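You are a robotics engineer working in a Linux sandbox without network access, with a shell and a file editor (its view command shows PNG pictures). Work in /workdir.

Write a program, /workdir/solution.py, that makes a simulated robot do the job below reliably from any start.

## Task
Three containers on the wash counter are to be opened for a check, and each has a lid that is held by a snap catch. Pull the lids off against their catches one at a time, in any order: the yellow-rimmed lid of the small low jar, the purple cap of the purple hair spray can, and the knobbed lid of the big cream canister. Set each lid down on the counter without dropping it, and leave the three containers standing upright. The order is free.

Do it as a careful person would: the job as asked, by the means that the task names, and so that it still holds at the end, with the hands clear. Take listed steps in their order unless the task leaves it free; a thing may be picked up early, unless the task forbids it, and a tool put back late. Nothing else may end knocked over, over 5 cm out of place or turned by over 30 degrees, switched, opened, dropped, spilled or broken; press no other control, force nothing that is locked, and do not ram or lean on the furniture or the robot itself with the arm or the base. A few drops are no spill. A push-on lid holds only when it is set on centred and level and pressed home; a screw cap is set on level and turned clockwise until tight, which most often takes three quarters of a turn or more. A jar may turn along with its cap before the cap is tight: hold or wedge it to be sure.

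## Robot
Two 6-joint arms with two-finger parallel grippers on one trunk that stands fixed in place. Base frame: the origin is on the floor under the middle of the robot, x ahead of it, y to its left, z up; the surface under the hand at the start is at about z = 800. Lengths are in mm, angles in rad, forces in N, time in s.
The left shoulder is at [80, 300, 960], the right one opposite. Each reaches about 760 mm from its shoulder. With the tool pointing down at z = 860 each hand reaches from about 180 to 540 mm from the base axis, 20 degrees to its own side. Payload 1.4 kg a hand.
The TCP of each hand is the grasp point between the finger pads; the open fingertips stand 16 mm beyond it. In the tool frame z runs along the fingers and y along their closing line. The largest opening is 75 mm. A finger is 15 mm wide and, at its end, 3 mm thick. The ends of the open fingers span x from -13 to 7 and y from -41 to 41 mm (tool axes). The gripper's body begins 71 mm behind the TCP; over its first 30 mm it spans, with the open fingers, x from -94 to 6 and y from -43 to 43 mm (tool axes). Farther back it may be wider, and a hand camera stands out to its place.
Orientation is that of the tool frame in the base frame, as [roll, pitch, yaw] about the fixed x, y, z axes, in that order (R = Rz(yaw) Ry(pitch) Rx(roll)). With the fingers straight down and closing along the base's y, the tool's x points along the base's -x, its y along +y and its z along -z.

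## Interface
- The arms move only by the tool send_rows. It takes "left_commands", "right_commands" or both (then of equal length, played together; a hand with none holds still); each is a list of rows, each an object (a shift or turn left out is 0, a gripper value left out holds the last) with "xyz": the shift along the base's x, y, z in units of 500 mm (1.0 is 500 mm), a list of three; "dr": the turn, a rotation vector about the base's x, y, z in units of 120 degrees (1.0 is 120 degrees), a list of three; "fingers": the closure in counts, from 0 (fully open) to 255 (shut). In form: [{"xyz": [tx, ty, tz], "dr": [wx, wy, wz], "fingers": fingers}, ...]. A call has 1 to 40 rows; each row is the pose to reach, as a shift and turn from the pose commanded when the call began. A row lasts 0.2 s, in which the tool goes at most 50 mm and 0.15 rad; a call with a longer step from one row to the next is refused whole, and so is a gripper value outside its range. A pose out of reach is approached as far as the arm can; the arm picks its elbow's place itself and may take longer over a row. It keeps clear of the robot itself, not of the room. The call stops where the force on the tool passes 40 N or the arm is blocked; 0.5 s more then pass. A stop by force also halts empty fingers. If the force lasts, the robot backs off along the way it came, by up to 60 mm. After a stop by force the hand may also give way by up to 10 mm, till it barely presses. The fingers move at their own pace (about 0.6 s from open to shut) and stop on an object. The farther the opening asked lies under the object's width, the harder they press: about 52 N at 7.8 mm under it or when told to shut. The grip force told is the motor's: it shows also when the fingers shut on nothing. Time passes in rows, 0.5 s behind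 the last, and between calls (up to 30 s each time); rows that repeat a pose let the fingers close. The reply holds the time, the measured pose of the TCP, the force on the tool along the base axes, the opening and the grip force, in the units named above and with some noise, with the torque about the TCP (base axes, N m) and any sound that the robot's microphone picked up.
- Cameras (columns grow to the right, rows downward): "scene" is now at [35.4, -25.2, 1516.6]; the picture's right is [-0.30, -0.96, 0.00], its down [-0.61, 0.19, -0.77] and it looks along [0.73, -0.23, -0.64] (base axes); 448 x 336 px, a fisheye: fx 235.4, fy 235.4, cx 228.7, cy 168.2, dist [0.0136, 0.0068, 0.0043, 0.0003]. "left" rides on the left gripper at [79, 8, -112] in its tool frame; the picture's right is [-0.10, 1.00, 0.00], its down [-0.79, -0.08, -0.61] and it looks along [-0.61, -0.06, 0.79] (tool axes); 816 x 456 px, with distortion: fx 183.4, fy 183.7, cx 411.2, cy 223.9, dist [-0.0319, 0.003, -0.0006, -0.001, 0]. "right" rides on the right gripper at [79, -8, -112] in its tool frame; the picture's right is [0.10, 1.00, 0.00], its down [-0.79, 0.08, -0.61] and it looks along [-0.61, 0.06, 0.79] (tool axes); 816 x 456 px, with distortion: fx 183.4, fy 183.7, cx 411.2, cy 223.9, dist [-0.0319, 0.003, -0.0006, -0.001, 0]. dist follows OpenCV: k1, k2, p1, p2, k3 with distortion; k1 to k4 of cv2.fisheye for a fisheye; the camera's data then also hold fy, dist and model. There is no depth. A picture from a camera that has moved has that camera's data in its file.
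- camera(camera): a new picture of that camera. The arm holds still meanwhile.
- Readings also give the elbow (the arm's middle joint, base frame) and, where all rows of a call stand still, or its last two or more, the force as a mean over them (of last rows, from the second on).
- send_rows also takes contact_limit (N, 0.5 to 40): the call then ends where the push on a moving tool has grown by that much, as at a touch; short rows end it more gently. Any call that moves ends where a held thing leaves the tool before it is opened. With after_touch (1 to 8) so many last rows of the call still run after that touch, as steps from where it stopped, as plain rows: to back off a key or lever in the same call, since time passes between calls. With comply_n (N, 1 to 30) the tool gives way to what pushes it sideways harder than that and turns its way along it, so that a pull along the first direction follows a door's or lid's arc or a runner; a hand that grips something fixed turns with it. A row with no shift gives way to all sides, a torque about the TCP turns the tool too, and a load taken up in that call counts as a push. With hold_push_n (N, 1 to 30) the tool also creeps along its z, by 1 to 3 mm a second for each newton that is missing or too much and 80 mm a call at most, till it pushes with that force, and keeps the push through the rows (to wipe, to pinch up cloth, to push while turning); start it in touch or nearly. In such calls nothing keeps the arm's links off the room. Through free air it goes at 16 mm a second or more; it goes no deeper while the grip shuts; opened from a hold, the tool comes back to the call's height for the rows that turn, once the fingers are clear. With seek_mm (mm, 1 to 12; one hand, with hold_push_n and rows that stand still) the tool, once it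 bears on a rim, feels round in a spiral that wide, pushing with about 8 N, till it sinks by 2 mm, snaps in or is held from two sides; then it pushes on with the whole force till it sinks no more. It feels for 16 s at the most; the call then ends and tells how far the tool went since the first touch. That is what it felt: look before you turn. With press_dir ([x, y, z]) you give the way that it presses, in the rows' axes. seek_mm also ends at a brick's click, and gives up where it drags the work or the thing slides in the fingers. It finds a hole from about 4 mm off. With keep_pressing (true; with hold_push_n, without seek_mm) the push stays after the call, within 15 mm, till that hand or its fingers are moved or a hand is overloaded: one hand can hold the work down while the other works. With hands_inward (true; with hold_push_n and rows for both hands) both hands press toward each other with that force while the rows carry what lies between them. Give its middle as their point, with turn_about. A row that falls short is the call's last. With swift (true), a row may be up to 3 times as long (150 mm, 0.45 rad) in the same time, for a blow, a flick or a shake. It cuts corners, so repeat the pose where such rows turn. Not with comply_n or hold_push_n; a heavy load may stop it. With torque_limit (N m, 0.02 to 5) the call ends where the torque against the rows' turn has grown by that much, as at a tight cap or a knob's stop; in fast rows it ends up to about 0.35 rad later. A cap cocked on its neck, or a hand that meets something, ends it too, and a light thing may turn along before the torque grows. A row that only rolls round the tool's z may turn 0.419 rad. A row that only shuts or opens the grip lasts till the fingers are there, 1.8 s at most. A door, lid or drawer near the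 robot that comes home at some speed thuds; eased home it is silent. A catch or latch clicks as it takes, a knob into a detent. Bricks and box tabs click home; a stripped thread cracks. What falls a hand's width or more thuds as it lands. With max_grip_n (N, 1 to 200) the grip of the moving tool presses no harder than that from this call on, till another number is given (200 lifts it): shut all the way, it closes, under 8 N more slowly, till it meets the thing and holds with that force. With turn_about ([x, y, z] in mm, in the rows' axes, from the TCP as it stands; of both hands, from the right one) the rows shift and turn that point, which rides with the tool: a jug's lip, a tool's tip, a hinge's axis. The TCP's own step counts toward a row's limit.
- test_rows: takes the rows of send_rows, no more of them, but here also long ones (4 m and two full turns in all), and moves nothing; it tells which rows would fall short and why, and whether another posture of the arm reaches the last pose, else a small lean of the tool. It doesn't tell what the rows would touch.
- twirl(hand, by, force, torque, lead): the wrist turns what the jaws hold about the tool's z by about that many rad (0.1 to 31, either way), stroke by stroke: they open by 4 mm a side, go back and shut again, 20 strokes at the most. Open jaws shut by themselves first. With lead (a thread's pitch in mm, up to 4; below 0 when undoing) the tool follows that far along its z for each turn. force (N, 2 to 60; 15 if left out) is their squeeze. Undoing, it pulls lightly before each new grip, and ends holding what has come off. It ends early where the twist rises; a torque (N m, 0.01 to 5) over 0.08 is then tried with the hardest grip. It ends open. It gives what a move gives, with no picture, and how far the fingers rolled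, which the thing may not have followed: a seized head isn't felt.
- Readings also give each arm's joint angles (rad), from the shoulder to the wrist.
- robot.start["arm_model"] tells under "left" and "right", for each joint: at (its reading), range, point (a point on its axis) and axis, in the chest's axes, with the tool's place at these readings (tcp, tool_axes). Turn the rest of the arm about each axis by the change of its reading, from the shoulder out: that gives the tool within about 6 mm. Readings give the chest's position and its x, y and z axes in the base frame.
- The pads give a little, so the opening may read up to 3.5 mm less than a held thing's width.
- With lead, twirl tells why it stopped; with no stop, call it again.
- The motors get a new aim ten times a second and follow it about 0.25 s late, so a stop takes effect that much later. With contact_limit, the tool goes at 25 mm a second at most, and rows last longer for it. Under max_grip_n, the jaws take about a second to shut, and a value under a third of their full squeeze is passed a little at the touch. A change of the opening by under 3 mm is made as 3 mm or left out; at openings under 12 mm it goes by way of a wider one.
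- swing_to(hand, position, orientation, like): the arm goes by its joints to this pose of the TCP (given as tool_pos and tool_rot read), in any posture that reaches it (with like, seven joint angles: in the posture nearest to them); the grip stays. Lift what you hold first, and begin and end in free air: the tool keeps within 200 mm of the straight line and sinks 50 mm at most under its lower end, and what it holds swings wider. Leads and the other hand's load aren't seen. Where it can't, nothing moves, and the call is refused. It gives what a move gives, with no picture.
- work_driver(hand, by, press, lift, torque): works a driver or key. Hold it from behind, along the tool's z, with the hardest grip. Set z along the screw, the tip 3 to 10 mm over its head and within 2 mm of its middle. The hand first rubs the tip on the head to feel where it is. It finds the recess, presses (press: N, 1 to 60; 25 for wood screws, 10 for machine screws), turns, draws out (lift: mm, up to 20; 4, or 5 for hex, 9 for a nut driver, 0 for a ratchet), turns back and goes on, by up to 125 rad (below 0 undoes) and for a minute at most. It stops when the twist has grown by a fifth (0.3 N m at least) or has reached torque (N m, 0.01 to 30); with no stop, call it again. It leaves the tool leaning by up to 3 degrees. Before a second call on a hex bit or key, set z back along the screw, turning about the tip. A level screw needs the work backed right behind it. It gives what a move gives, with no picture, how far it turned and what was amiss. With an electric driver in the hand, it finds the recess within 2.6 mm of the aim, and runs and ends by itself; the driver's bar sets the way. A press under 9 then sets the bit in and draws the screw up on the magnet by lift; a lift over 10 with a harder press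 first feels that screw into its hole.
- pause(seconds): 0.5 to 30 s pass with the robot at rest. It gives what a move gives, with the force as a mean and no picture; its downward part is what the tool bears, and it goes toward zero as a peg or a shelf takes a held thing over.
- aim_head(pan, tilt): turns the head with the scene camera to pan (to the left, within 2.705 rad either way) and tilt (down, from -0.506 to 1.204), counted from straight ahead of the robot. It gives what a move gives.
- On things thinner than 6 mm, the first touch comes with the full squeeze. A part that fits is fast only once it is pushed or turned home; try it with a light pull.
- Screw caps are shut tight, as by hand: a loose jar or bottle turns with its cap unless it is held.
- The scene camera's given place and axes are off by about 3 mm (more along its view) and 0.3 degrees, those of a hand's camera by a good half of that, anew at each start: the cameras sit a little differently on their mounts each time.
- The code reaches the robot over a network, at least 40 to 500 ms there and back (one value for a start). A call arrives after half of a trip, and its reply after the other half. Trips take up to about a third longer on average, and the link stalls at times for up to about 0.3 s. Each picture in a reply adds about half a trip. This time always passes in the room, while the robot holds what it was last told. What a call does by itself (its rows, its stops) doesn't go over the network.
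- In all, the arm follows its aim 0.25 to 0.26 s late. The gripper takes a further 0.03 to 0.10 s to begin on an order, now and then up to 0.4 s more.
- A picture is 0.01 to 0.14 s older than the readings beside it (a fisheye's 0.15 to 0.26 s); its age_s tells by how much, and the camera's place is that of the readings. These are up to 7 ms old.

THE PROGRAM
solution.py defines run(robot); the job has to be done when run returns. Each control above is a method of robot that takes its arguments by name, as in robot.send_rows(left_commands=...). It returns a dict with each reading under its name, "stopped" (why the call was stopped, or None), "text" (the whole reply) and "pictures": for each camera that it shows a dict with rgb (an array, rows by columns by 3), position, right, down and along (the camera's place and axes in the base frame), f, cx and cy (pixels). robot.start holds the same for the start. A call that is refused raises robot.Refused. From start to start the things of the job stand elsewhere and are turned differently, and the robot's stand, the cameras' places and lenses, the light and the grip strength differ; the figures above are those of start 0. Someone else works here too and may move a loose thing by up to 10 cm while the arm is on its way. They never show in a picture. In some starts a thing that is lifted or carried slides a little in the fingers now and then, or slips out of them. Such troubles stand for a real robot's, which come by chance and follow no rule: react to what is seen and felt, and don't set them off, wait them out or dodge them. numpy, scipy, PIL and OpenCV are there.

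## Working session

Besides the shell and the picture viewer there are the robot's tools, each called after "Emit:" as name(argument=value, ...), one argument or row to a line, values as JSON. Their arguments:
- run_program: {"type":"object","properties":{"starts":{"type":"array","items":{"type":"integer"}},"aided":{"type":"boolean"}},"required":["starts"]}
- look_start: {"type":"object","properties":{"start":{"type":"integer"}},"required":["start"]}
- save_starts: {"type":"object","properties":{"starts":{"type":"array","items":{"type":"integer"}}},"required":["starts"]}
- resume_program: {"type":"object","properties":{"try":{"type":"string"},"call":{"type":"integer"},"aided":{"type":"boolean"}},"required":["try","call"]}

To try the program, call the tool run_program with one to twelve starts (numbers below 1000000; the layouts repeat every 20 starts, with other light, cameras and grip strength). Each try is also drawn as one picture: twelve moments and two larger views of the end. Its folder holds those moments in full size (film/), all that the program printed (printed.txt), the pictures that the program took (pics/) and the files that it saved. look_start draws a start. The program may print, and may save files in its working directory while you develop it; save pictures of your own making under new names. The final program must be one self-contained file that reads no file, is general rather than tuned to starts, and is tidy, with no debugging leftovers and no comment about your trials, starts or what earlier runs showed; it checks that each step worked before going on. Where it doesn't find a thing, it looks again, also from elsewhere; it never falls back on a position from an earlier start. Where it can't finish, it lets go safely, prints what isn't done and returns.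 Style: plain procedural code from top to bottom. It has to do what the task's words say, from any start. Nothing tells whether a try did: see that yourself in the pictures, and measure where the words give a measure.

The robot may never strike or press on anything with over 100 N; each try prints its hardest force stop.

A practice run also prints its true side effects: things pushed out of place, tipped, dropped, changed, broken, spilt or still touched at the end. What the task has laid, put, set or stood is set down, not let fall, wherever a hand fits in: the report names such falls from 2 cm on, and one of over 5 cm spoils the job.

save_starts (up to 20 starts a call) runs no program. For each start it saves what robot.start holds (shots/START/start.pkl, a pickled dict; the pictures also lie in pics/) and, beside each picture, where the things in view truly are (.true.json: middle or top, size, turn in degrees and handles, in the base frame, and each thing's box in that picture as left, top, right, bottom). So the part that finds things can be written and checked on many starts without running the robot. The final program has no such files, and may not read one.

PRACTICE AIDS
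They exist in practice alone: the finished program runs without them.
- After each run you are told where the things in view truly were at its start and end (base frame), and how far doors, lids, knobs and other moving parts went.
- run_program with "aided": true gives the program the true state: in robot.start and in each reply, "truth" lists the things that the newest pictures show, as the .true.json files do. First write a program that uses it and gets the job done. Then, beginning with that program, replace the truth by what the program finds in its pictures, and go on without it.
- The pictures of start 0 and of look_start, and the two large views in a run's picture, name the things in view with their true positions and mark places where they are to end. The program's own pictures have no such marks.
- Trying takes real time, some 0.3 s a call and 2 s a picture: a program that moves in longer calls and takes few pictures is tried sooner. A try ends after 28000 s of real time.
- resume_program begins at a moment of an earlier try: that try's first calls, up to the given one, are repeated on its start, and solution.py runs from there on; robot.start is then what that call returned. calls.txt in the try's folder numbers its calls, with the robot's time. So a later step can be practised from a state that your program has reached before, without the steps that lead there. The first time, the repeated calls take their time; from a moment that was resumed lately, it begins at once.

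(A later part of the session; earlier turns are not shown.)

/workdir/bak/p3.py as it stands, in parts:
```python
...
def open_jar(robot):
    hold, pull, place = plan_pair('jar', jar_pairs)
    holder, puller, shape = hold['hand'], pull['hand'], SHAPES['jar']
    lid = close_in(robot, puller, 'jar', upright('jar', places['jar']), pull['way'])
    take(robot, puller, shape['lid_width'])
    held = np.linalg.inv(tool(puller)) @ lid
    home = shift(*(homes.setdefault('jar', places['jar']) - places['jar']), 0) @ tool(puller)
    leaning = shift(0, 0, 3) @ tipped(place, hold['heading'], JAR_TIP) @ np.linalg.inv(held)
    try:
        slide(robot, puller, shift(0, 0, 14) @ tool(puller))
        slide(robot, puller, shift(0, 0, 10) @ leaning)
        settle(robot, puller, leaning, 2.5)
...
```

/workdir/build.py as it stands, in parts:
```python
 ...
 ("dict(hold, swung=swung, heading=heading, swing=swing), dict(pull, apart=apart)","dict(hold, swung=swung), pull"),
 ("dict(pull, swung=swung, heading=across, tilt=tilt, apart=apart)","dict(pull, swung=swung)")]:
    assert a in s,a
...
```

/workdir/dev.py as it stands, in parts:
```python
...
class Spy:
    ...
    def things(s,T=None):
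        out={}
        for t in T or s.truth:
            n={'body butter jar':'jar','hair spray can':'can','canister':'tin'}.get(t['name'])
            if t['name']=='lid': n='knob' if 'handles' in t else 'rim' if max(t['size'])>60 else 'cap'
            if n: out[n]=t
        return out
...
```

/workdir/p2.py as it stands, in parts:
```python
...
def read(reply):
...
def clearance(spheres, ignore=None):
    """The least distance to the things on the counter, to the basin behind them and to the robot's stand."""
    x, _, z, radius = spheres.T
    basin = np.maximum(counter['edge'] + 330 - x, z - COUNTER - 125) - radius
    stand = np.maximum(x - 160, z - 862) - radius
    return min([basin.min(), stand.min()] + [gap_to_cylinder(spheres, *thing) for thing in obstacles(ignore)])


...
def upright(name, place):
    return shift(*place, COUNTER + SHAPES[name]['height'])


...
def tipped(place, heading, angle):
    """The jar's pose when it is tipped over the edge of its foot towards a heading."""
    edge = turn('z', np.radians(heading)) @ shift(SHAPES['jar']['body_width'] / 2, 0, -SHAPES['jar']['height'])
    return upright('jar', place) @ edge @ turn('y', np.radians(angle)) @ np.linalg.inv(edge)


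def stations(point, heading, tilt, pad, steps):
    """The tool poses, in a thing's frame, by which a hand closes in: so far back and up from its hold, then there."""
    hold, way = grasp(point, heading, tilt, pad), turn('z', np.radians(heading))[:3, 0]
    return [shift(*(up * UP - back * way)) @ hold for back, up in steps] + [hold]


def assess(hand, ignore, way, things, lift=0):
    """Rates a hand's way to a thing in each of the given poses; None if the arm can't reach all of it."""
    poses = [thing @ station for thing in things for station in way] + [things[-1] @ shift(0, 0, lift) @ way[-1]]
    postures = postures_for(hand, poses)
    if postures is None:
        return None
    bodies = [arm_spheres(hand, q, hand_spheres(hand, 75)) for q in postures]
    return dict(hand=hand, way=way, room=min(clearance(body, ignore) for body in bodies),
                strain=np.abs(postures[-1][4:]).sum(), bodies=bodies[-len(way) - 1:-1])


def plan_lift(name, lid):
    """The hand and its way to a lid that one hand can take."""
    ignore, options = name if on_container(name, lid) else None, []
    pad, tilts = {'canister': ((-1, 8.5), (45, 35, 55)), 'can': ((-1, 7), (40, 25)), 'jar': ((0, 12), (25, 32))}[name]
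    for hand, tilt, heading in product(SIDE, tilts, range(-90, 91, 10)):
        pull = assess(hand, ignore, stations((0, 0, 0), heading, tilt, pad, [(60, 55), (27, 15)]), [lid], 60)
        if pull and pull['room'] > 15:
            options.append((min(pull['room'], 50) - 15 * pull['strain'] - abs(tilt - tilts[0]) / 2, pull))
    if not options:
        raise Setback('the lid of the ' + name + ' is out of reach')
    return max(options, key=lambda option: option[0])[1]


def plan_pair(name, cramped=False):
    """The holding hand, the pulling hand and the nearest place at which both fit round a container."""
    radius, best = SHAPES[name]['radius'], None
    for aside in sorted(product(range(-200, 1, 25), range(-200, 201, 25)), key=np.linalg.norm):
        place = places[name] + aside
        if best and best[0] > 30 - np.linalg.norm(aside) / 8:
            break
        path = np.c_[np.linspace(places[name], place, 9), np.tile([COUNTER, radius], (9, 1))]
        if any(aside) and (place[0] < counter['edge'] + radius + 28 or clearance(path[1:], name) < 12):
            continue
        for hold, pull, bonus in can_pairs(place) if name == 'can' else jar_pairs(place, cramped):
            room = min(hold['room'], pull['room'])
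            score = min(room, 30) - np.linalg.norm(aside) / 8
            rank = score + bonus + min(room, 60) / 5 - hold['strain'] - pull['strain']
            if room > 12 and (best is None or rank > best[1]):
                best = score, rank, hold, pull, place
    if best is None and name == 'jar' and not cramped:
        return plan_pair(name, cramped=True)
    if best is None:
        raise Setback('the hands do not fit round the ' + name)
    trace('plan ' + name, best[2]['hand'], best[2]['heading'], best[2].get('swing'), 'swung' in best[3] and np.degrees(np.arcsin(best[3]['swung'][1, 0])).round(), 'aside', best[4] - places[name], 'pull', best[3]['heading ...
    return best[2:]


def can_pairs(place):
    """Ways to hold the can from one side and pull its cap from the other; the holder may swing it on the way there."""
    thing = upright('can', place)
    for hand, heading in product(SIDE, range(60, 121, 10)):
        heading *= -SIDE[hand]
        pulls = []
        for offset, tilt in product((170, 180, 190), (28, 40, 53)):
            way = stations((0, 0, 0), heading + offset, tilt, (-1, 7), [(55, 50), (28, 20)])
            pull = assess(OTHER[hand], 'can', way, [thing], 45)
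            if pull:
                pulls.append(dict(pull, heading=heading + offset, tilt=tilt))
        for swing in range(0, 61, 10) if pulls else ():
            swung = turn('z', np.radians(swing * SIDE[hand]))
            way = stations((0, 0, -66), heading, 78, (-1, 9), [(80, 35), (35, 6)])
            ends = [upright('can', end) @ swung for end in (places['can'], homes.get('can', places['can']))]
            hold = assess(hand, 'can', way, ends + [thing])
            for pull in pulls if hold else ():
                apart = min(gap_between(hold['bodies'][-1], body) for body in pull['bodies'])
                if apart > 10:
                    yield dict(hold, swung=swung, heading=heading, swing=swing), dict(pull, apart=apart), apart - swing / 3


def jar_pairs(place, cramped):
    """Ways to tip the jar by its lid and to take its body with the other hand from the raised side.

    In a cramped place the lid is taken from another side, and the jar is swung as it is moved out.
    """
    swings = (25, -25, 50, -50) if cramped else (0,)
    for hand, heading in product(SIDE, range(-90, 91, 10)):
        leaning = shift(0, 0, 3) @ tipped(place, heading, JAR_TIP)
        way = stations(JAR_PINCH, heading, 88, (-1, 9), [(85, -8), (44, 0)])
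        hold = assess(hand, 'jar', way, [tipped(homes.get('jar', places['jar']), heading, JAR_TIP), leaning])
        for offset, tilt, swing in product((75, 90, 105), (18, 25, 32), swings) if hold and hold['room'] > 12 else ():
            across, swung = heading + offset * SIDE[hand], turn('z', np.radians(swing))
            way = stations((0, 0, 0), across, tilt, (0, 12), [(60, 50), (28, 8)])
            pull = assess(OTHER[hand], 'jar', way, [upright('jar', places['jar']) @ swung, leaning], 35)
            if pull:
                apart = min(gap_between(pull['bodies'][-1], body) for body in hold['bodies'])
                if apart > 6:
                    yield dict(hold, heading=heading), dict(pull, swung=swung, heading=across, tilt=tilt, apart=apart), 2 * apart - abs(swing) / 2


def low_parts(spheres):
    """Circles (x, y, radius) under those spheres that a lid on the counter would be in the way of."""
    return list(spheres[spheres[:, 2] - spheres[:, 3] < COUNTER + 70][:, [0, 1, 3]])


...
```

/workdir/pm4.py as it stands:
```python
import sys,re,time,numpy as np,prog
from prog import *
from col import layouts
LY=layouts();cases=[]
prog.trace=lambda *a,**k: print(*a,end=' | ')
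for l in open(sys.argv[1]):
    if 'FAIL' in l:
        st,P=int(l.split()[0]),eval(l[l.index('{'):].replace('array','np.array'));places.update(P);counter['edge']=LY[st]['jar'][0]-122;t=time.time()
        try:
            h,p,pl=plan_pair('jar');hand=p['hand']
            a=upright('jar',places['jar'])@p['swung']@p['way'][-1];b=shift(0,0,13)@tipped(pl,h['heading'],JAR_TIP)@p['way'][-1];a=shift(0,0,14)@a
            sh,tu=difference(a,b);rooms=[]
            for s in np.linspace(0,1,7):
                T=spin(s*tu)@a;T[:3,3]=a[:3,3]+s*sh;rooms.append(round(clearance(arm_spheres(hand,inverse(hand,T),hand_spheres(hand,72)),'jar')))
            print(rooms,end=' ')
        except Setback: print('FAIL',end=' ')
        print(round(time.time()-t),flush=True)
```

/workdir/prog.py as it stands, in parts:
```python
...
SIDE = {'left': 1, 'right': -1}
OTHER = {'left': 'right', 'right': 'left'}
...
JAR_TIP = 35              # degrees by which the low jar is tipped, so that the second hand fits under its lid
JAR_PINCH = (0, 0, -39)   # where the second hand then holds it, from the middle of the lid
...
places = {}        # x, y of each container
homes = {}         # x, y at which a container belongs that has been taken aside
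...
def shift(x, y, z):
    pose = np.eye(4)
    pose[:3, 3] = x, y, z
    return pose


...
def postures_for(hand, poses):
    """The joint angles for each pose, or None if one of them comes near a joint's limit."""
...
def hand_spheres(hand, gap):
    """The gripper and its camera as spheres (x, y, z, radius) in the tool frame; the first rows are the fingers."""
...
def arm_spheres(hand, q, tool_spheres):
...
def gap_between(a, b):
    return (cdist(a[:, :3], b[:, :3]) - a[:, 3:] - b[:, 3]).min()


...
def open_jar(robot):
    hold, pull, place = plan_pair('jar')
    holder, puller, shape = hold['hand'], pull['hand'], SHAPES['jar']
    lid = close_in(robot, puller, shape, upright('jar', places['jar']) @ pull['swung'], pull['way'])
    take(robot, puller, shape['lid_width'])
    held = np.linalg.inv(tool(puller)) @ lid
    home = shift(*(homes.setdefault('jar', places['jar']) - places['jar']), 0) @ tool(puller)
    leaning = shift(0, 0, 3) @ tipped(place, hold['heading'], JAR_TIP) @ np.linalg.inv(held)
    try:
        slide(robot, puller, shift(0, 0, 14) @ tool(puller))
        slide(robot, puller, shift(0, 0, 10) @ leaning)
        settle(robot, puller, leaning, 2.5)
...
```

```bash
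cd /workdir; python - <<'E'
s=open('p2.py').read()
s=s.replace("def plan_pair(name, cramped=False):","def plan_pair(name, margin=12):")
s=s.replace("can_pairs(place) if name == 'can' else jar_pairs(place, cramped):","(can_pairs if name == 'can' else jar_pairs)(place, margin):")
s=s.replace("""    if best is None and name == 'jar' and not cramped:
        return plan_pair(name, cramped=True)
""","""    if best is None and margin > 4:
        return plan_pair(name, margin - 4)
""")
s=s.replace("clearance(path[1:], name) < 12):","clearance(path[1:], name) < margin):")
s=s.replace("if room > 12 and (best is None or rank > best[1]):","if best is None or rank > best[1]:")
s=s.replace(" 'swung' in best[3] and np.degrees(np.arcsin(best[3]['swung'][1, 0])).round(),","")
a=s.index("def jar_pairs(");b=s.index("def low_parts")
s=s[:a]+'''def jar_pairs(place, margin):
    """Ways to tip the jar by its lid and to take its body with the other hand from the raised side."""
    for hand, heading in product(SIDE, range(-90, 91, 10)):
        leaning = shift(0, 0, 3) @ tipped(place, heading, JAR_TIP)
        way = stations(JAR_PINCH, heading, 88, (-1, 9), [(85, -8), (44, 0)])
        hold = assess(hand, 'jar', way, [tipped(homes.get('jar', places['jar']), heading, JAR_TIP), leaning], margin)
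        for offset, tilt in product((75, 90, 105), (18, 25, 32)) if hold else ():
            across = heading + offset * SIDE[hand]
            way = stations((0, 0, 0), across, tilt, (0, 12), [(60, 50), (28, 8)])
            pull = assess(OTHER[hand], 'jar', way, [upright('jar', places['jar']), leaning], margin, 35)
            if pull:
                apart = min(gap_between(pull['bodies'][-1], body) for body in hold['bodies'])
                if apart > 6:
                    yield dict(hold, heading=heading), dict(pull, heading=across, tilt=tilt, apart=apart), 2 * apart


'''+s[b:]
s=s.replace("def can_pairs(place):","def can_pairs(place, margin):")
s=s.replace("pull = assess(OTHER[hand], 'can', way, [thing], 45)","pull = assess(OTHER[hand], 'can', way, [thing], margin, 45)")
s=s.replace("hold = assess(hand, 'can', way, ends + [thing])","hold = assess(hand, 'can', way, ends + [thing], margin)")
s=s.replace('''def assess(hand, ignore, way, things, lift=0):
    """Rates a hand's way to a thing in each of the given poses; None if the arm can't reach all of it."""''','''def assess(hand, ignore, way, things, margin, lift=0):
    """Rates a hand's way to a thing in each of the given poses; None if it is out of reach or too narrow."""''')
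s=s.replace('''    return dict(hand=hand, way=way, room=min(clearance(body, ignore) for body in bodies),
                strain=np.abs(postures[-1][4:]).sum(), bodies=bodies[-len(way) - 1:-1])
''','''    room = min(clearance(body, ignore) for body in bodies)
    if room < margin:
        return None
    return dict(hand=hand, way=way, room=room, strain=np.abs(postures[-1][4:]).sum(), bodies=bodies[-len(way) - 1:-1])
''')
s=s.replace('''[(60, 55), (27, 15)]), [lid], 60)
        if pull and pull['room'] > 15:''','''[(60, 55), (27, 15)]), [lid], 6, 60)
        if pull:''')
open('p2.py','w').write(s)
s=open('p3.py').read()
s=s.replace("upright('jar', places['jar']) @ pull['swung'], pull['way'])","upright('jar', places['jar']), pull['way'])")
open('p3.py','w').write(s)
s=open('build.py').read()
s=s.replace('''("dict(pull, swung=swung, heading=across, tilt=tilt, apart=apart)","dict(pull, swung=swung)")''','''("dict(pull, heading=across, tilt=tilt, apart=apart)","pull")''')
open('build.py','w').write(s)
s=open('pm4.py').read().replace("@p['swung']","")
open('pm4.py','w').write(s)
E
cat p1.py p2.py p3.py > prog.py; python build.py
(timeout 560 python pm4.py pm1.txt > a1.txt & timeout 560 python pm4.py pm2.txt > a2.txt; wait); cat a1.txt a2.txt;  (python pt.py jar > a1.txt & python pt.py can > a2.txt; wait); paste <(cut -d' ' -f1,4- a1.txt) <(cut -d' ' -f4- a2.txt) | sed 's/None //; s/aside //g'
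```

```text
1069 lines
plan jar right 40 None aside [0. 0.] pull -35 32 apart 9 room 9 13 | [19, 17, 17, 18, 20, 25, 31] 9
plan jar left -70 None aside [-50. 100.] pull 20 25 apart 12 room 26 8 | [8, 12, 16, 18, 21, 25, 29] 7
FAIL 6
plan jar left -40 None aside [-75.  75.] pull 35 25 apart 10 room 11 10 | [11, 16, 20, 26, 31, 36, 34] 4
FAIL 16
plan jar left -70 None aside [-50. 100.] pull 20 25 apart 12 room 42 9 | [9, 14, 18, 21, 24, 28, 31] 7
plan jar right 60 None aside [0. 0.] pull -30 32 apart 9 room 11 21 | [26, 24, 25, 27, 32, 37, 43] 9
plan jar right 70 None aside [-50.  75.] pull -20 25 apart 12 room 20 9 | [9, -15, -23, -6, -3, 1, 23] 4
plan jar left -40 None aside [-75.  75.] pull 35 25 apart 10 room 20 12 | [12, 17, 21, 25, 30, 32, 31] 5
FAIL 7
plan jar left -20 None aside [-125.    0.] pull 55 32 apart 9 room 10 9 | [12, 17, 23, 29, 36, 38, 31] 5
plan jar right 70 None aside [ -50. -100.] pull -20 25 apart 12 room 40 5 | [5, 10, 14, 17, 21, 21, 20] 9
FAIL 8
0 right 70 [-25. -50.] pull -20 25 apart 12 room 41 34 | 2.7	left -80 0 [  0. -25.] pull 90 53 apart 16 room 50 50 | 0.5
1 left -60 [-50.  50.] pull 30 25 apart 12 room 50 29 | 1.1	left -90 10 [-75. -50.] pull 80 53 apart 16 room 50 50 | 1.0
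2 right 50 [0. 0.] pull -40 25 apart 12 room 50 50 | 0.3	right 100 0 [0. 0.] pull 280 53 apart 21 room 35 50 | 0.1
3 right 50 [0. 0.] pull -40 25 apart 12 room 50 50 | 0.2	right 110 50 [-25. -25.] pull 290 53 apart 21 room 32 50 | 0.3
4 left -50 [-50.  50.] pull 40 25 apart 12 room 26 31 | 2.7	left -80 0 [0. 0.] pull 100 40 apart 20 room 50 50 | 0.3
5 right 40 [-25. -50.] pull -35 25 apart 10 room 50 31 | 2.6	left -80 10 [-50. -75.] pull 90 53 apart 16 room 48 43 | 1.9
6 right 60 [0. 0.] pull -30 32 apart 9 room 50 50 | 0.1	right 100 20 [-50. -25.] pull 280 53 apart 21 room 29 50 | 0.4
7 left -60 [-50.  50.] pull 30 25 apart 12 room 50 29 | 1.5	left -90 10 [-75. -25.] pull 80 53 apart 16 room 50 50 | 0.7
8 left -50 [-50.  50.] pull 40 25 apart 12 room 50 32 | 3.2	left -90 0 [0. 0.] pull 80 53 apart 16 room 28 35 | 0.1
9 right 50 [0. 0.] pull -40 25 apart 12 room 50 50 | 0.3	right 100 0 [0. 0.] pull 290 53 apart 16 room 48 50 | 0.1
10 right 70 [-25. -50.] pull -20 25 apart 12 room 41 33 | 2.7	left -90 10 [-25. -25.] pull 90 53 apart 21 room 31 38 | 0.7
11 right 70 [-25. -25.] pull -35 32 apart 7 room 28 30 | 0.8	left -90 0 [0. 0.] pull 80 53 apart 16 room 49 50 | 0.1
12 right 60 [-25. -25.] pull -30 25 apart 12 room 47 27 | 1.4	left -80 0 [0. 0.] pull 100 53 apart 21 room 50 50 | 0.2
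13 right 60 [0. 0.] pull -30 25 apart 12 room 50 49 | 0.1	right 100 40 [-75.  50.] pull 290 53 apart 16 room 32 50 | 1.5
14 left -70 [-50.  50.] pull 35 18 apart 10 room 42 38 | 1.9	left -80 0 [0. 0.] pull 100 40 apart 20 room 50 50 | 0.2
15 right 60 [-25. -50.] pull -15 25 apart 10 room 50 30 | 1.5	left -90 10 [-25. -25.] pull 80 53 apart 16 room 50 50 | 0.5
16 right 50 [0. 0.] pull -40 25 apart 12 room 50 50 | 0.2	right 100 10 [  0. -25.] pull 290 53 apart 16 room 46 50 | 0.2
17 right 70 [0. 0.] pull -20 25 apart 12 room 43 38 | 0.2	left -80 10 [-100. -100.] pull 90 53 apart 16 room 50 50 | 2.4
18 left -50 [-50.  50.] pull 40 25 apart 12 room 40 32 | 1.7	left -90 0 [0. 0.] pull 90 40 apart 20 room 50 50 | 0.3
19 left -50 [-50.  50.] pull 40 25 apart 12 room 34 32 | 2.6	left -80 0 [0. 0.] pull 90 53 apart 16 room 50 41 | 0.1
```

```bash
cd /workdir; python - <<'E'
s=open('p2.py').read()
s=s.replace('''    poses = [thing @ station for thing in things for station in way] + [things[-1] @ shift(0, 0, lift) @ way[-1]]
    postures = postures_for(hand, poses)
    if postures is None:
        return None
    bodies = [arm_spheres(hand, q, hand_spheres(hand, 75)) for q in postures]
    room = min(clearance(body, ignore) for body in bodies)
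    if room < margin:
        return None
''','''    poses = [thing @ station for thing in things for station in way] + [things[-1] @ shift(0, 0, lift) @ way[-1]]
    postures = postures_for(hand, poses)
    if postures is None:
        return None
    halfway = (postures[len(way) - 1] + postures[-2]) / 2
    bodies = [arm_spheres(hand, q, hand_spheres(hand, 75)) for q in [halfway] + postures]
    room = min(clearance(body, ignore) for body in bodies)
    if room < margin:
        return None
''')
open('p2.py','w').write(s)
E
cat p1.py p2.py p3.py > prog.py; python build.py; cp a1.txt j0.txt; cp a2.txt c0.txt
(python pt.py jar > a1.txt & python pt.py can > a2.txt; wait); diff <(cut -d'|' -f1 j0.txt) <(cut -d'|' -f1 a1.txt); diff <(cut -d'|' -f1 c0.txt) <(cut -d'|' -f1 a2.txt); python pm4.py pm2.txt | head -1
```

```text
1070 lines
plan jar right 70 None aside [ -50. -100.] pull -20 25 apart 12 room 33 9 | [9, 12, 15, 18, 21, 25, 29] 4Traceback (most recent call last):
  File "/workdir/pm4.py", line 17, in <module>
    print(round(time.time()-t),flush=True)
    ~~~~~^^^^^^^^^^^^^^^^^^^^^^^^^^^^^^^^^
BrokenPipeError: [Errno 32] Broken pipe
Exception ignored on flushing sys.stdout:
BrokenPipeError: [Errno 32] Broken pipe
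```

Emit:
run_program(
  starts=[5011,5012,5013,5014,5015,5016,5017,5018,5019,61234,77777,90210],
)

```text
start 5011: the program ran to its end; ended at 209 s after 127 calls; force stops 0; side effects: none; picture: runs/029_start5011/film.png
truly, at the start (base frame, mm): body butter jar middle [450.0, -150.0, 825.0], turned -90.0 degrees; hair spray can middle [521.0, 10.0, 877.0], turned -13.0 degrees; canister middle [557.0, -292.0, 869.0], turned -91.0 degrees; lid middle [450.0, -150.0, 848.0], turned -90.0 degrees; lid middle [554.0, -290.0, 945.0], turned -91.0 degrees; top left vanity drawer middle [550.0, 310.0, 678.0], slid to 0.0 (shut 0.0, open 465.0); lid middle [521.0, 10.0, 944.0], turned -13.0 degrees; towel middle [697.0, -165.0, 841.0], its own corners [[591.0, 17.0, 806.0], [584.0, -342.0, 814.0], [806.0, -345.0, 834.0], [806.0, 20.0, 832.0]], 45% lying open; hairbrush middle [676.0, 463.0, 820.0], turned -42.0 degrees; second left vanity drawer middle [550.0, 310.0, 547.0], slid to 0.0 (shut 0.0, open 465.0); top right vanity drawer middle [550.0, -604.0, 678.0], slid to 0.0 (shut 0.0, open 465.0)
truly, at the end (base frame, mm): body butter jar middle [443.0, -139.0, 825.0], turned -64.0 degrees; hair spray can middle [521.0, 9.0, 877.0], turned -13.0 degrees; canister middle [556.0, -291.0, 870.0], turned -91.0 degrees; lid middle [463.0, -391.0, 822.0], turned -103.0 degrees; lid middle [394.0, -245.0, 805.0], turned -118.0 degrees; top left vanity drawer middle [550.0, 310.0, 678.0], slid to 0.0 (shut 0.0, open 465.0); lid middle [437.0, -35.0, 821.0], turned -87.0 degrees; hairbrush middle [676.0, 463.0, 820.0], turned -42.0 degrees
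truly, parts that move: top left vanity drawer slides from 0 (shut) to 465 (open) mm: 0 at the start, 0 to 0 on the way, 0 at the end; second left vanity drawer slides from 0 (shut) to 465 (open) mm: 0 at the start, 0 to 0 on the way, 0 at the end; top right vanity drawer slides from 0 (shut) to 465 (open) mm: 0 at the start, 0 to 0 on the way, 0 at the end; pop-up plug slides from 0 (shut) to 11 (open) mm: -0 at the start, -0 to -0 on the way, -0 at the end; second right vanity drawer slides from 0 (shut) to 465 (open) mm: 0 at the start, 0 to 0 on the way, 0 at the end
The lid of the jar is off and lies on the counter.
The lid of the can is off and lies on the counter.
The lid of the canister is off and lies on the counter.

start 5012: the program ran to its end; ended at 231 s after 131 calls; force stops 0; side effects: none; picture: runs/029_start5012/film.png
truly, at the start (base frame, mm): body butter jar middle [350.0, -150.0, 825.0], turned -90.0 degrees; hair spray can middle [402.0, 29.0, 877.0], turned 126.0 degrees; canister middle [457.0, -292.0, 869.0], turned -91.0 degrees; lid middle [350.0, -150.0, 848.0], turned -90.0 degrees; lid middle [454.0, -290.0, 945.0], turned -91.0 degrees; top left vanity drawer middle [450.0, 310.0, 678.0], slid to 0.0 (shut 0.0, open 465.0); hairbrush middle [576.0, 463.0, 820.0], turned -42.0 degrees; lid middle [402.0, 29.0, 944.0], turned 126.0 degrees; towel middle [597.0, -165.0, 841.0], its own corners [[491.0, 17.0, 806.0], [484.0, -342.0, 814.0], [706.0, -345.0, 834.0], [706.0, 20.0, 832.0]], 45% lying open; second left vanity drawer middle [450.0, 310.0, 547.0], slid to 0.0 (shut 0.0, open 465.0); top right vanity drawer middle [450.0, -604.0, 678.0], slid to 0.0 (shut 0.0, open 465.0)
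truly, at the end (base frame, mm): body butter jar middle [359.0, -136.0, 825.0], turned -88.0 degrees; hair spray can middle [400.0, 27.0, 877.0], turned 127.0 degrees; canister middle [459.0, -292.0, 869.0], turned -91.0 degrees; lid middle [329.0, -387.0, 822.0], turned -136.0 degrees; lid middle [300.0, -497.0, 821.0], turned -42.0 degrees; hairbrush middle [576.0, 463.0, 820.0], turned -42.0 degrees; top left vanity drawer middle [450.0, 310.0, 678.0], slid to 0.0 (shut 0.0, open 465.0); lid middle [295.0, -43.0, 805.0], turned -116.0 degrees; towel middle [597.0, -165.0, 841.0], its own corners [[490.0, 17.0, 806.0], [486.0, -342.0, 814.0], [706.0, -345.0, 834.0], [706.0, 20.0, 832.0]], 45% lying open; top right vanity drawer middle [450.0, -604.0, 678.0], slid to 0.0 (shut 0.0, open 465.0)
truly, parts that move: top left vanity drawer slides from 0 (shut) to 465 (open) mm: 0 at the start, 0 to 0 on the way, 0 at the end; second left vanity drawer slides from 0 (shut) to 465 (open) mm: 0 at the start, 0 to 0 on the way, 0 at the end; top right vanity drawer slides from 0 (shut) to 465 (open) mm: 0 at the start, 0 to 0 on the way, 0 at the end; second right vanity drawer slides from 0 (shut) to 465 (open) mm: 0 at the start, 0 to 0 on the way, 0 at the end; pop-up plug slides from 0 (shut) to 11 (open) mm: -0 at the start, -0 to -0 on the way, -0 at the end
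The lid of the jar is off and lies on the counter.
The lid of the can is off and lies on the counter.
The lid of the canister is off and lies on the counter.

start 5013: the program ran to its end; ended at 257 s after 133 calls; force stops 0; side effects: none; picture: runs/029_start5013/film.png
truly, at the start (base frame, mm): body butter jar middle [500.0, -50.0, 825.0], turned -90.0 degrees; hair spray can middle [526.0, 202.0, 877.0], turned -59.0 degrees; canister middle [607.0, -192.0, 869.0], turned -91.0 degrees; lid middle [526.0, 202.0, 944.0], turned -59.0 degrees; lid middle [604.0, -190.0, 945.0], turned -91.0 degrees; lid middle [500.0, -50.0, 848.0], turned -90.0 degrees; top left vanity drawer middle [600.0, 410.0, 678.0], slid to 0.0 (shut 0.0, open 465.0); top right vanity drawer middle [600.0, -504.0, 678.0], slid to 0.0 (shut 0.0, open 465.0); second left vanity drawer middle [600.0, 410.0, 547.0], slid to 0.0 (shut 0.0, open 465.0); towel middle [747.0, -65.0, 841.0], its own corners [[641.0, 117.0, 806.0], [634.0, -242.0, 814.0], [856.0, -245.0, 834.0], [856.0, 120.0, 832.0]], 45% lying open; hairbrush middle [726.0, 563.0, 820.0], turned -42.0 degrees; second right vanity drawer middle [600.0, -504.0, 547.0], slid to 0.0 (shut 0.0, open 465.0)
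truly, at the end (base frame, mm): body butter jar middle [501.0, -43.0, 825.0], turned -89.0 degrees; hair spray can middle [527.0, 200.0, 877.0], turned -59.0 degrees; canister middle [606.0, -191.0, 870.0], turned -91.0 degrees; lid middle [460.0, -204.0, 822.0], turned -87.0 degrees; lid middle [414.0, -73.0, 821.0], turned -127.0 degrees; lid middle [432.0, 40.0, 805.0], turned -137.0 degrees
truly, parts that move: top left vanity drawer slides from 0 (shut) to 465 (open) mm: 0 at the start, 0 to 0 on the way, 0 at the end; top right vanity drawer slides from 0 (shut) to 465 (open) mm: 0 at the start, 0 to 0 on the way, 0 at the end; second left vanity drawer slides from 0 (shut) to 465 (open) mm: 0 at the start, 0 to 0 on the way, 0 at the end; second right vanity drawer slides from 0 (shut) to 465 (open) mm: 0 at the start, 0 to 0 on the way, 0 at the end; pop-up plug slides from 0 (shut) to 11 (open) mm: -0 at the start, -0 to -0 on the way, -0 at the end
The lid of the jar is off and lies on the counter.
The lid of the can is off and lies on the counter.
The lid of the canister is off and lies on the counter.

start 5014: the program ran to its end; ended at 210 s after 125 calls; force stops 0; side effects: none; picture: runs/029_start5014/film.png
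truly, at the start (base frame, mm): body butter jar middle [350.0, -100.0, 825.0], turned -90.0 degrees; hair spray can middle [423.0, 26.0, 877.0], turned 166.0 degrees; canister middle [457.0, -242.0, 869.0], turned -91.0 degrees; lid middle [350.0, -100.0, 848.0], turned -90.0 degrees; lid middle [454.0, -240.0, 945.0], turned -91.0 degrees; top left vanity drawer middle [450.0, 360.0, 678.0], slid to 0.0 (shut 0.0, open 465.0); hairbrush middle [576.0, 513.0, 820.0], turned -42.0 degrees; lid middle [423.0, 26.0, 944.0], turned 166.0 degrees; towel middle [597.0, -115.0, 841.0], its own corners [[491.0, 67.0, 806.0], [484.0, -292.0, 814.0], [706.0, -295.0, 834.0], [706.0, 70.0, 832.0]], 45% lying open; second left vanity drawer middle [450.0, 360.0, 547.0], slid to 0.0 (shut 0.0, open 465.0); top right vanity drawer middle [450.0, -554.0, 678.0], slid to 0.0 (shut 0.0, open 465.0)
truly, at the end (base frame, mm): body butter jar middle [360.0, -107.0, 825.0], turned -93.0 degrees; hair spray can middle [422.0, 25.0, 877.0], turned 166.0 degrees; canister middle [456.0, -242.0, 870.0], turned -91.0 degrees; lid middle [352.0, -353.0, 822.0], turned -139.0 degrees; lid middle [296.0, -201.0, 805.0], turned -67.0 degrees; top left vanity drawer middle [450.0, 360.0, 678.0], slid to 0.0 (shut 0.0, open 465.0); hairbrush middle [576.0, 513.0, 820.0], turned -42.0 degrees; top right vanity drawer middle [450.0, -554.0, 678.0], slid to 0.0 (shut 0.0, open 465.0); lid middle [324.0, 20.0, 821.0], turned 117.0 degrees; towel middle [597.0, -115.0, 841.0], its own corners [[491.0, 67.0, 806.0], [484.0, -292.0, 814.0], [706.0, -295.0, 834.0], [706.0, 70.0, 832.0]], 45% lying open; cleaning cloth middle [685.0, -482.0, 815.0], its own corners [[628.0, -474.0, 822.0], [712.0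, -496.0, 834.0], [746.0, -413.0, 804.0], [665.0, -407.0, 813.0]], 41% lying open
truly, parts that move: top left vanity drawer slides from 0 (shut) to 465 (open) mm: 0 at the start, 0 to 0 on the way, 0 at the end; second left vanity drawer slides from 0 (shut) to 465 (open) mm: 0 at the start, 0 to 0 on the way, 0 at the end; top right vanity drawer slides from 0 (shut) to 465 (open) mm: 0 at the start, 0 to 0 on the way, 0 at the end; pop-up plug slides from 0 (shut) to 11 (open) mm: -0 at the start, -0 to -0 on the way, -0 at the end; second right vanity drawer slides from 0 (shut) to 465 (open) mm: 0 at the start, 0 to 0 on the way, 0 at the end
The lid of the jar is off and lies on the counter.
The lid of the can is off and lies on the counter.
The lid of the canister is off and lies on the counter.

start 5015: the program ran to its end; ended at 264 s after 153 calls; force stops 0; side effects: none; picture: runs/029_start5015/film.png
truly, at the start (base frame, mm): body butter jar middle [500.0, -50.0, 825.0], turned -90.0 degrees; hair spray can middle [524.0, 108.0, 877.0], turned -51.0 degrees; canister middle [607.0, -192.0, 869.0], turned -91.0 degrees; lid middle [524.0, 108.0, 944.0], turned -51.0 degrees; lid middle [604.0, -190.0, 945.0], turned -91.0 degrees; lid middle [500.0, -50.0, 848.0], turned -90.0 degrees; top left vanity drawer middle [600.0, 410.0, 678.0], slid to 0.0 (shut 0.0, open 465.0); top right vanity drawer middle [600.0, -504.0, 678.0], slid to 0.0 (shut 0.0, open 465.0); second left vanity drawer middle [600.0, 410.0, 547.0], slid to 0.0 (shut 0.0, open 465.0); towel middle [747.0, -65.0, 841.0], its own corners [[641.0, 117.0, 806.0], [634.0, -242.0, 814.0], [856.0, -245.0, 834.0], [856.0, 120.0, 832.0]], 45% lying open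; hairbrush middle [726.0, 563.0, 820.0], turned -42.0 degrees; second right vanity drawer middle [600.0, -504.0, 547.0], slid to 0.0 (shut 0.0, open 465.0)
truly, at the end (base frame, mm): body butter jar middle [502.0, -40.0, 825.0], turned -95.0 degrees; hair spray can middle [523.0, 107.0, 877.0], turned -52.0 degrees; canister middle [607.0, -192.0, 869.0], turned -91.0 degrees; lid middle [440.0, 366.0, 805.0], turned -77.0 degrees; lid middle [472.0, -175.0, 822.0], turned -83.0 degrees; lid middle [437.0, 26.0, 821.0], turned -98.0 degrees
truly, parts that move: top left vanity drawer slides from 0 (shut) to 465 (open) mm: 0 at the start, 0 to 0 on the way, 0 at the end; top right vanity drawer slides from 0 (shut) to 465 (open) mm: 0 at the start, 0 to 0 on the way, 0 at the end; second left vanity drawer slides from 0 (shut) to 465 (open) mm: 0 at the start, 0 to 0 on the way, 0 at the end; second right vanity drawer slides from 0 (shut) to 465 (open) mm: 0 at the start, 0 to 0 on the way, 0 at the end; third left vanity drawer slides from 0 (shut) to 465 (open) mm: 0 at the start, 0 to 0 on the way, 0 at the end; pop-up plug slides from 0 (shut) to 11 (open) mm: -0 at the start, -0 to -0 on the way, -0 at the end
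The lid of the jar is off and lies on the counter.
The lid of the can is off and lies on the counter.
The lid of the canister is off and lies on the counter.

start 5016: the program ran to its end; ended at 241 s after 135 calls; force stops 0; side effects: none; picture: runs/029_start5016/film.png
truly, at the start (base frame, mm): body butter jar middle [450.0, -50.0, 825.0], turned -90.0 degrees; hair spray can middle [478.0, 264.0, 877.0], turned -31.0 degrees; canister middle [557.0, -192.0, 869.0], turned -91.0 degrees; lid middle [478.0, 264.0, 944.0], turned -31.0 degrees; lid middle [554.0, -190.0, 945.0], turned -91.0 degrees; lid middle [450.0, -50.0, 848.0], turned -90.0 degrees; top right vanity drawer middle [550.0, -504.0, 678.0], slid to 0.0 (shut 0.0, open 465.0); top left vanity drawer middle [550.0, 410.0, 678.0], slid to 0.0 (shut 0.0, open 465.0); towel middle [697.0, -65.0, 841.0], its own corners [[591.0, 117.0, 806.0], [584.0, -242.0, 814.0], [806.0, -245.0, 834.0], [806.0, 120.0, 832.0]], 45% lying open; cleaning cloth middle [785.0, -432.0, 815.0], its own corners [[728.0, -424.0, 822.0], [812.0, -446.0, 834.0], [846.0, -363.0, 804.0], [765.0, -357.0, 813.0]], 41% lying open; second right vanity drawer middle [550.0, -504.0, 547.0], slid to 0.0 (shut 0.0, open 465.0); second left vanity drawer middle [550.0, 410.0, 547.0], slid to 0.0 (shut 0.0, open 465.0)
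truly, at the end (base frame, mm): body butter jar middle [457.0, -48.0, 825.0], turned -94.0 degrees; hair spray can middle [480.0, 266.0, 877.0], turned -31.0 degrees; canister middle [557.0, -192.0, 870.0], turned -91.0 degrees; lid middle [412.0, 323.0, 821.0], turned 83.0 degrees; lid middle [424.0, -171.0, 822.0], turned -80.0 degrees; lid middle [404.0, 60.0, 805.0], turned -57.0 degrees; top left vanity drawer middle [550.0, 410.0, 678.0], slid to 0.0 (shut 0.0, open 465.0); top right vanity drawer middle [550.0, -504.0, 678.0], slid to 0.0 (shut 0.0, open 465.0)
truly, parts that move: top right vanity drawer slides from 0 (shut) to 465 (open) mm: 0 at the start, 0 to 0 on the way, 0 at the end; top left vanity drawer slides from 0 (shut) to 465 (open) mm: 0 at the start, 0 to 0 on the way, 0 at the end; second right vanity drawer slides from 0 (shut) to 465 (open) mm: 0 at the start, 0 to 0 on the way, 0 at the end; second left vanity drawer slides from 0 (shut) to 465 (open) mm: 0 at the start, 0 to 0 on the way, 0 at the end; pop-up plug slides from 0 (shut) to 11 (open) mm: -0 at the start, -0 to -0 on the way, -0 at the end
The lid of the jar is off and lies on the counter.
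The lid of the can is off and lies on the counter.
The lid of the canister is off and lies on the counter.

start 5017: the program ran to its end; ended at 254 s after 150 calls; force stops 0; side effects: none; picture: runs/029_start5017/film.png
truly, at the start (base frame, mm): body butter jar middle [500.0, 0.0, 825.0], turned -90.0 degrees; hair spray can middle [551.0, 224.0, 877.0], turned 102.0 degrees; canister middle [607.0, -142.0, 869.0], turned -91.0 degrees; lid middle [551.0, 224.0, 944.0], turned 102.0 degrees; lid middle [604.0, -140.0, 945.0], turned -91.0 degrees; lid middle [500.0, 0.0, 848.0], turned -90.0 degrees; top right vanity drawer middle [600.0, -454.0, 678.0], slid to 0.0 (shut 0.0, open 465.0); top left vanity drawer middle [600.0, 460.0, 678.0], slid to 0.0 (shut 0.0, open 465.0); second right vanity drawer middle [600.0, -454.0, 547.0], slid to 0.0 (shut 0.0, open 465.0); second left vanity drawer middle [600.0, 460.0, 547.0], slid to 0.0 (shut 0.0, open 465.0)
truly, at the end (base frame, mm): body butter jar middle [512.0, 5.0, 825.0], turned -97.0 degrees; hair spray can middle [551.0, 225.0, 877.0], turned 102.0 degrees; canister middle [607.0, -142.0, 870.0], turned -91.0 degrees; lid middle [496.0, -218.0, 822.0], turned -98.0 degrees; lid middle [436.0, 42.0, 821.0], turned 18.0 degrees; lid middle [575.0, 104.0, 805.0], turned -68.0 degrees; top left vanity drawer middle [600.0, 460.0, 678.0], slid to 0.0 (shut 0.0, open 465.0)
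truly, parts that move: top right vanity drawer slides from 0 (shut) to 465 (open) mm: 0 at the start, 0 to 0 on the way, 0 at the end; top left vanity drawer slides from 0 (shut) to 465 (open) mm: 0 at the start, 0 to 0 on the way, 0 at the end; second right vanity drawer slides from 0 (shut) to 465 (open) mm: 0 at the start, 0 to 0 on the way, 0 at the end; second left vanity drawer slides from 0 (shut) to 465 (open) mm: 0 at the start, 0 to 0 on the way, 0 at the end; pop-up plug slides from 0 (shut) to 11 (open) mm: -0 at the start, -0 to -0 on the way, -0 at the end
The lid of the jar is off and lies on the counter.
The lid of the can is off and lies on the counter.
The lid of the canister is off and lies on the counter.

start 5018: the program ran to its end; ended at 224 s after 139 calls; force stops 0; side effects: none; picture: runs/029_start5018/film.png
truly, at the start (base frame, mm): body butter jar middle [400.0, -150.0, 825.0], turned -90.0 degrees; hair spray can middle [445.0, -22.0, 877.0], turned 20.0 degrees; canister middle [507.0, -292.0, 869.0], turned -91.0 degrees; lid middle [400.0, -150.0, 848.0], turned -90.0 degrees; lid middle [504.0, -290.0, 945.0], turned -91.0 degrees; top left vanity drawer middle [500.0, 310.0, 678.0], slid to 0.0 (shut 0.0, open 465.0); hairbrush middle [626.0, 463.0, 820.0], turned -42.0 degrees; lid middle [445.0, -22.0, 944.0], turned 20.0 degrees; second left vanity drawer middle [500.0, 310.0, 547.0], slid to 0.0 (shut 0.0, open 465.0); towel middle [647.0, -165.0, 841.0], its own corners [[541.0, 17.0, 806.0], [534.0, -342.0, 814.0], [756.0, -345.0, 834.0], [756.0, 20.0, 832.0]], 45% lying open; top right vanity drawer middle [500.0, -604.0, 678.0], slid to 0.0 (shut 0.0, open 465.0)
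truly, at the end (base frame, mm): body butter jar middle [398.0, -156.0, 825.0], turned -97.0 degrees; hair spray can middle [442.0, -23.0, 877.0], turned 21.0 degrees; canister middle [508.0, -289.0, 869.0], turned -91.0 degrees; lid middle [381.0, -391.0, 822.0], turned -107.0 degrees; lid middle [337.0, -253.0, 805.0], turned -121.0 degrees; top left vanity drawer middle [500.0, 310.0, 678.0], slid to 0.0 (shut 0.0, open 465.0); hairbrush middle [626.0, 463.0, 820.0], turned -42.0 degrees; lid middle [346.0, -34.0, 821.0], turned -55.0 degrees; top right vanity drawer middle [500.0, -604.0, 678.0], slid to 0.0 (shut 0.0, open 465.0)
truly, parts that move: top left vanity drawer slides from 0 (shut) to 465 (open) mm: 0 at the start, 0 to 0 on the way, 0 at the end; second left vanity drawer slides from 0 (shut) to 465 (open) mm: 0 at the start, 0 to 0 on the way, 0 at the end; top right vanity drawer slides from 0 (shut) to 465 (open) mm: 0 at the start, 0 to 0 on the way, 0 at the end; pop-up plug slides from 0 (shut) to 11 (open) mm: -0 at the start, -0 to -0 on the way, -0 at the end; second right vanity drawer slides from 0 (shut) to 465 (open) mm: 0 at the start, 0 to 0 on the way, 0 at the end
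The lid of the jar is off and lies on the counter.
The lid of the can is off and lies on the counter.
The lid of the canister is off and lies on the counter.

start 5019: the program ran to its end; ended at 240 s after 129 calls; force stops 0; side effects: none; picture: runs/029_start5019/film.png
truly, at the start (base frame, mm): body butter jar middle [400.0, 0.0, 825.0], turned -90.0 degrees; hair spray can middle [432.0, 123.0, 877.0], turned -59.0 degrees; canister middle [507.0, -142.0, 869.0], turned -91.0 degrees; lid middle [432.0, 123.0, 944.0], turned -59.0 degrees; lid middle [504.0, -140.0, 945.0], turned -91.0 degrees; top right vanity drawer middle [500.0, -454.0, 678.0], slid to 0.0 (shut 0.0, open 465.0); top left vanity drawer middle [500.0, 460.0, 678.0], slid to 0.0 (shut 0.0, open 465.0); lid middle [400.0, 0.0, 848.0], turned -90.0 degrees; cleaning cloth middle [735.0, -382.0, 815.0], its own corners [[678.0, -374.0, 822.0], [762.0, -396.0, 834.0], [796.0, -313.0, 804.0], [715.0, -307.0, 813.0]], 41% lying open; towel middle [647.0, -15.0, 841.0], its own corners [[541.0, 167.0, 806.0], [534.0, -192.0, 814.0], [756.0, -195.0, 834.0], [756.0, 170.0, 832.0]], 45% lying open; second right vanity drawer middle [500.0, -454.0, 547.0], slid to 0.0 (shut 0.0, open 465.0); second left vanity drawer middle [500.0, 460.0, 547.0], slid to 0.0 (shut 0.0, open 465.0); hairbrush middle [626.0, 613.0, 820.0], turned -42.0 degrees
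truly, at the end (base frame, mm): body butter jar middle [405.0, -9.0, 825.0], turned -93.0 degrees; hair spray can middle [432.0, 123.0, 877.0], turned -59.0 degrees; canister middle [508.0, -142.0, 869.0], turned -91.0 degrees; lid middle [389.0, -249.0, 822.0], turned -102.0 degrees; lid middle [348.0, -116.0, 805.0], turned -99.0 degrees; lid middle [338.0, 119.0, 821.0], turned -101.0 degrees; top right vanity drawer middle [500.0, -454.0, 678.0], slid to 0.0 (shut 0.0, open 465.0); top left vanity drawer middle [500.0, 460.0, 678.0], slid to 0.0 (shut 0.0, open 465.0); hairbrush middle [626.0, 613.0, 820.0], turned -42.0 degrees
truly, parts that move: top right vanity drawer slides from 0 (shut) to 465 (open) mm: 0 at the start, 0 to 0 on the way, 0 at the end; top left vanity drawer slides from 0 (shut) to 465 (open) mm: 0 at the start, 0 to 0 on the way, 0 at the end; second right vanity drawer slides from 0 (shut) to 465 (open) mm: 0 at the start, 0 to 0 on the way, 0 at the end; second left vanity drawer slides from 0 (shut) to 465 (open) mm: 0 at the start, 0 to 0 on the way, 0 at the end; pop-up plug slides from 0 (shut) to 11 (open) mm: -0 at the start, -0 to -0 on the way, -0 at the end
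The lid of the jar is off and lies on the counter.
The lid of the can is off and lies on the counter.
The lid of the canister is off and lies on the counter.

start 61234: the program ran to its end; ended at 228 s after 130 calls; force stops 0; side effects: none; picture: runs/029_start61234/film.png
truly, at the start (base frame, mm): body butter jar middle [350.0, -100.0, 825.0], turned -90.0 degrees; hair spray can middle [423.0, 26.0, 877.0], turned 166.0 degrees; canister middle [457.0, -242.0, 869.0], turned -91.0 degrees; lid middle [350.0, -100.0, 848.0], turned -90.0 degrees; lid middle [454.0, -240.0, 945.0], turned -91.0 degrees; top left vanity drawer middle [450.0, 360.0, 678.0], slid to 0.0 (shut 0.0, open 465.0); hairbrush middle [576.0, 513.0, 820.0], turned -42.0 degrees; lid middle [423.0, 26.0, 944.0], turned 166.0 degrees; towel middle [597.0, -115.0, 841.0], its own corners [[491.0, 67.0, 806.0], [484.0, -292.0, 814.0], [706.0, -295.0, 834.0], [706.0, 70.0, 832.0]], 45% lying open; second left vanity drawer middle [450.0, 360.0, 547.0], slid to 0.0 (shut 0.0, open 465.0); top right vanity drawer middle [450.0, -554.0, 678.0], slid to 0.0 (shut 0.0, open 465.0)
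truly, at the end (base frame, mm): body butter jar middle [364.0, -106.0, 825.0], turned -97.0 degrees; hair spray can middle [424.0, 25.0, 877.0], turned 166.0 degrees; canister middle [457.0, -242.0, 870.0], turned -91.0 degrees; lid middle [365.0, -352.0, 822.0], turned -83.0 degrees; lid middle [300.0, -190.0, 805.0], turned -66.0 degrees; top left vanity drawer middle [450.0, 360.0, 678.0], slid to 0.0 (shut 0.0, open 465.0); hairbrush middle [576.0, 513.0, 820.0], turned -42.0 degrees; top right vanity drawer middle [450.0, -554.0, 678.0], slid to 0.0 (shut 0.0, open 465.0); lid middle [320.0, 5.0, 821.0], turned 117.0 degrees; towel middle [597.0, -115.0, 841.0], its own corners [[491.0, 67.0, 806.0], [484.0, -292.0, 814.0], [706.0, -295.0, 834.0], [706.0, 70.0, 832.0]], 45% lying open
truly, parts that move: top left vanity drawer slides from 0 (shut) to 465 (open) mm: 0 at the start, 0 to 0 on the way, 0 at the end; second left vanity drawer slides from 0 (shut) to 465 (open) mm: 0 at the start, 0 to 0 on the way, 0 at the end; top right vanity drawer slides from 0 (shut) to 465 (open) mm: 0 at the start, 0 to 0 on the way, 0 at the end; pop-up plug slides from 0 (shut) to 11 (open) mm: -0 at the start, -0 to -0 on the way, -0 at the end; second right vanity drawer slides from 0 (shut) to 465 (open) mm: 0 at the start, 0 to 0 on the way, 0 at the end
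The lid of the jar is off and lies on the counter.
The lid of the can is off and lies on the counter.
The lid of the canister is off and lies on the counter.

start 77777: the program ran to its end; ended at 272 s after 151 calls; force stops 0; side effects: none; picture: runs/029_start77777/film.png
truly, at the start (base frame, mm): body butter jar middle [500.0, 0.0, 825.0], turned -90.0 degrees; hair spray can middle [551.0, 224.0, 877.0], turned 102.0 degrees; canister middle [607.0, -142.0, 869.0], turned -91.0 degrees; lid middle [551.0, 224.0, 944.0], turned 102.0 degrees; lid middle [604.0, -140.0, 945.0], turned -91.0 degrees; lid middle [500.0, 0.0, 848.0], turned -90.0 degrees; top right vanity drawer middle [600.0, -454.0, 678.0], slid to 0.0 (shut 0.0, open 465.0); top left vanity drawer middle [600.0, 460.0, 678.0], slid to 0.0 (shut 0.0, open 465.0); second right vanity drawer middle [600.0, -454.0, 547.0], slid to 0.0 (shut 0.0, open 465.0); second left vanity drawer middle [600.0, 460.0, 547.0], slid to 0.0 (shut 0.0, open 465.0)
truly, at the end (base frame, mm): body butter jar middle [509.0, 2.0, 825.0], turned -97.0 degrees; hair spray can middle [552.0, 225.0, 877.0], turned 102.0 degrees; canister middle [608.0, -141.0, 870.0], turned -91.0 degrees; lid middle [478.0, -175.0, 822.0], turned -92.0 degrees; lid middle [586.0, 452.0, 805.0], turned -53.0 degrees; lid middle [434.0, 29.0, 821.0], turned 46.0 degrees; top left vanity drawer middle [600.0, 460.0, 678.0], slid to 0.0 (shut 0.0, open 465.0)
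truly, parts that move: top right vanity drawer slides from 0 (shut) to 465 (open) mm: 0 at the start, 0 to 0 on the way, 0 at the end; top left vanity drawer slides from 0 (shut) to 465 (open) mm: 0 at the start, 0 to 0 on the way, 0 at the end; second right vanity drawer slides from 0 (shut) to 465 (open) mm: 0 at the start, 0 to 0 on the way, 0 at the end; second left vanity drawer slides from 0 (shut) to 465 (open) mm: 0 at the start, 0 to 0 on the way, 0 at the end; third left vanity drawer slides from 0 (shut) to 465 (open) mm: 0 at the start, 0 to 0 on the way, 0 at the end; pop-up plug slides from 0 (shut) to 11 (open) mm: -0 at the start, -0 to -0 on the way, -0 at the end
The lid of the jar is off and lies on the counter.
The lid of the can is off and lies on the counter.
The lid of the canister is off and lies on the counter.

start 90210: the program ran to its end; ended at 246 s after 147 calls; force stops 0; side effects: none; picture: runs/029_start90210/film.png
truly, at the start (base frame, mm): body butter jar middle [450.0, -50.0, 825.0], turned -90.0 degrees; hair spray can middle [512.0, 97.0, 877.0], turned -45.0 degrees; canister middle [557.0, -192.0, 869.0], turned -91.0 degrees; lid middle [554.0, -190.0, 945.0], turned -91.0 degrees; lid middle [512.0, 97.0, 944.0], turned -45.0 degrees; lid middle [450.0, -50.0, 848.0], turned -90.0 degrees; top left vanity drawer middle [550.0, 410.0, 678.0], slid to 0.0 (shut 0.0, open 465.0); top right vanity drawer middle [550.0, -504.0, 678.0], slid to 0.0 (shut 0.0, open 465.0); towel middle [697.0, -65.0, 841.0], its own corners [[591.0, 117.0, 806.0], [584.0, -242.0, 814.0], [806.0, -245.0, 834.0], [806.0, 120.0, 832.0]], 45% lying open; second left vanity drawer middle [550.0, 410.0, 547.0], slid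 to 0.0 (shut 0.0, open 465.0); hairbrush middle [676.0, 563.0, 820.0], turned -42.0 degrees; cleaning cloth middle [785.0, -432.0, 815.0], its own corners [[728.0, -424.0, 822.0], [812.0, -446.0, 834.0], [846.0, -363.0, 804.0], [765.0, -357.0, 813.0]], 41% lying open; second right vanity drawer middle [550.0, -504.0, 547.0], slid to 0.0 (shut 0.0, open 465.0)
truly, at the end (base frame, mm): body butter jar middle [464.0, -47.0, 825.0], turned -92.0 degrees; hair spray can middle [511.0, 93.0, 877.0], turned -46.0 degrees; canister middle [557.0, -192.0, 869.0], turned -91.0 degrees; lid middle [414.0, 326.0, 805.0], turned -65.0 degrees; lid middle [420.0, -172.0, 822.0], turned -80.0 degrees; lid middle [402.0, 35.0, 821.0], turned -98.0 degrees; top left vanity drawer middle [550.0, 410.0, 678.0], slid to 0.0 (shut 0.0, open 465.0); top right vanity drawer middle [550.0, -504.0, 678.0], slid to 0.0 (shut 0.0, open 465.0)
truly, parts that move: top left vanity drawer slides from 0 (shut) to 465 (open) mm: 0 at the start, 0 to 0 on the way, 0 at the end; top right vanity drawer slides from 0 (shut) to 465 (open) mm: 0 at the start, 0 to 0 on the way, 0 at the end; second left vanity drawer slides from 0 (shut) to 465 (open) mm: 0 at the start, 0 to 0 on the way, 0 at the end; second right vanity drawer slides from 0 (shut) to 465 (open) mm: 0 at the start, 0 to 0 on the way, 0 at the end; third left vanity drawer slides from 0 (shut) to 465 (open) mm: 0 at the start, 0 to 0 on the way, 0 at the end; pop-up plug slides from 0 (shut) to 11 (open) mm: -0 at the start, -0 to -0 on the way, -0 at the end
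The lid of the jar is off and lies on the counter.
The lid of the can is off and lies on the counter.
The lid of the canister is off and lies on the counter.
```

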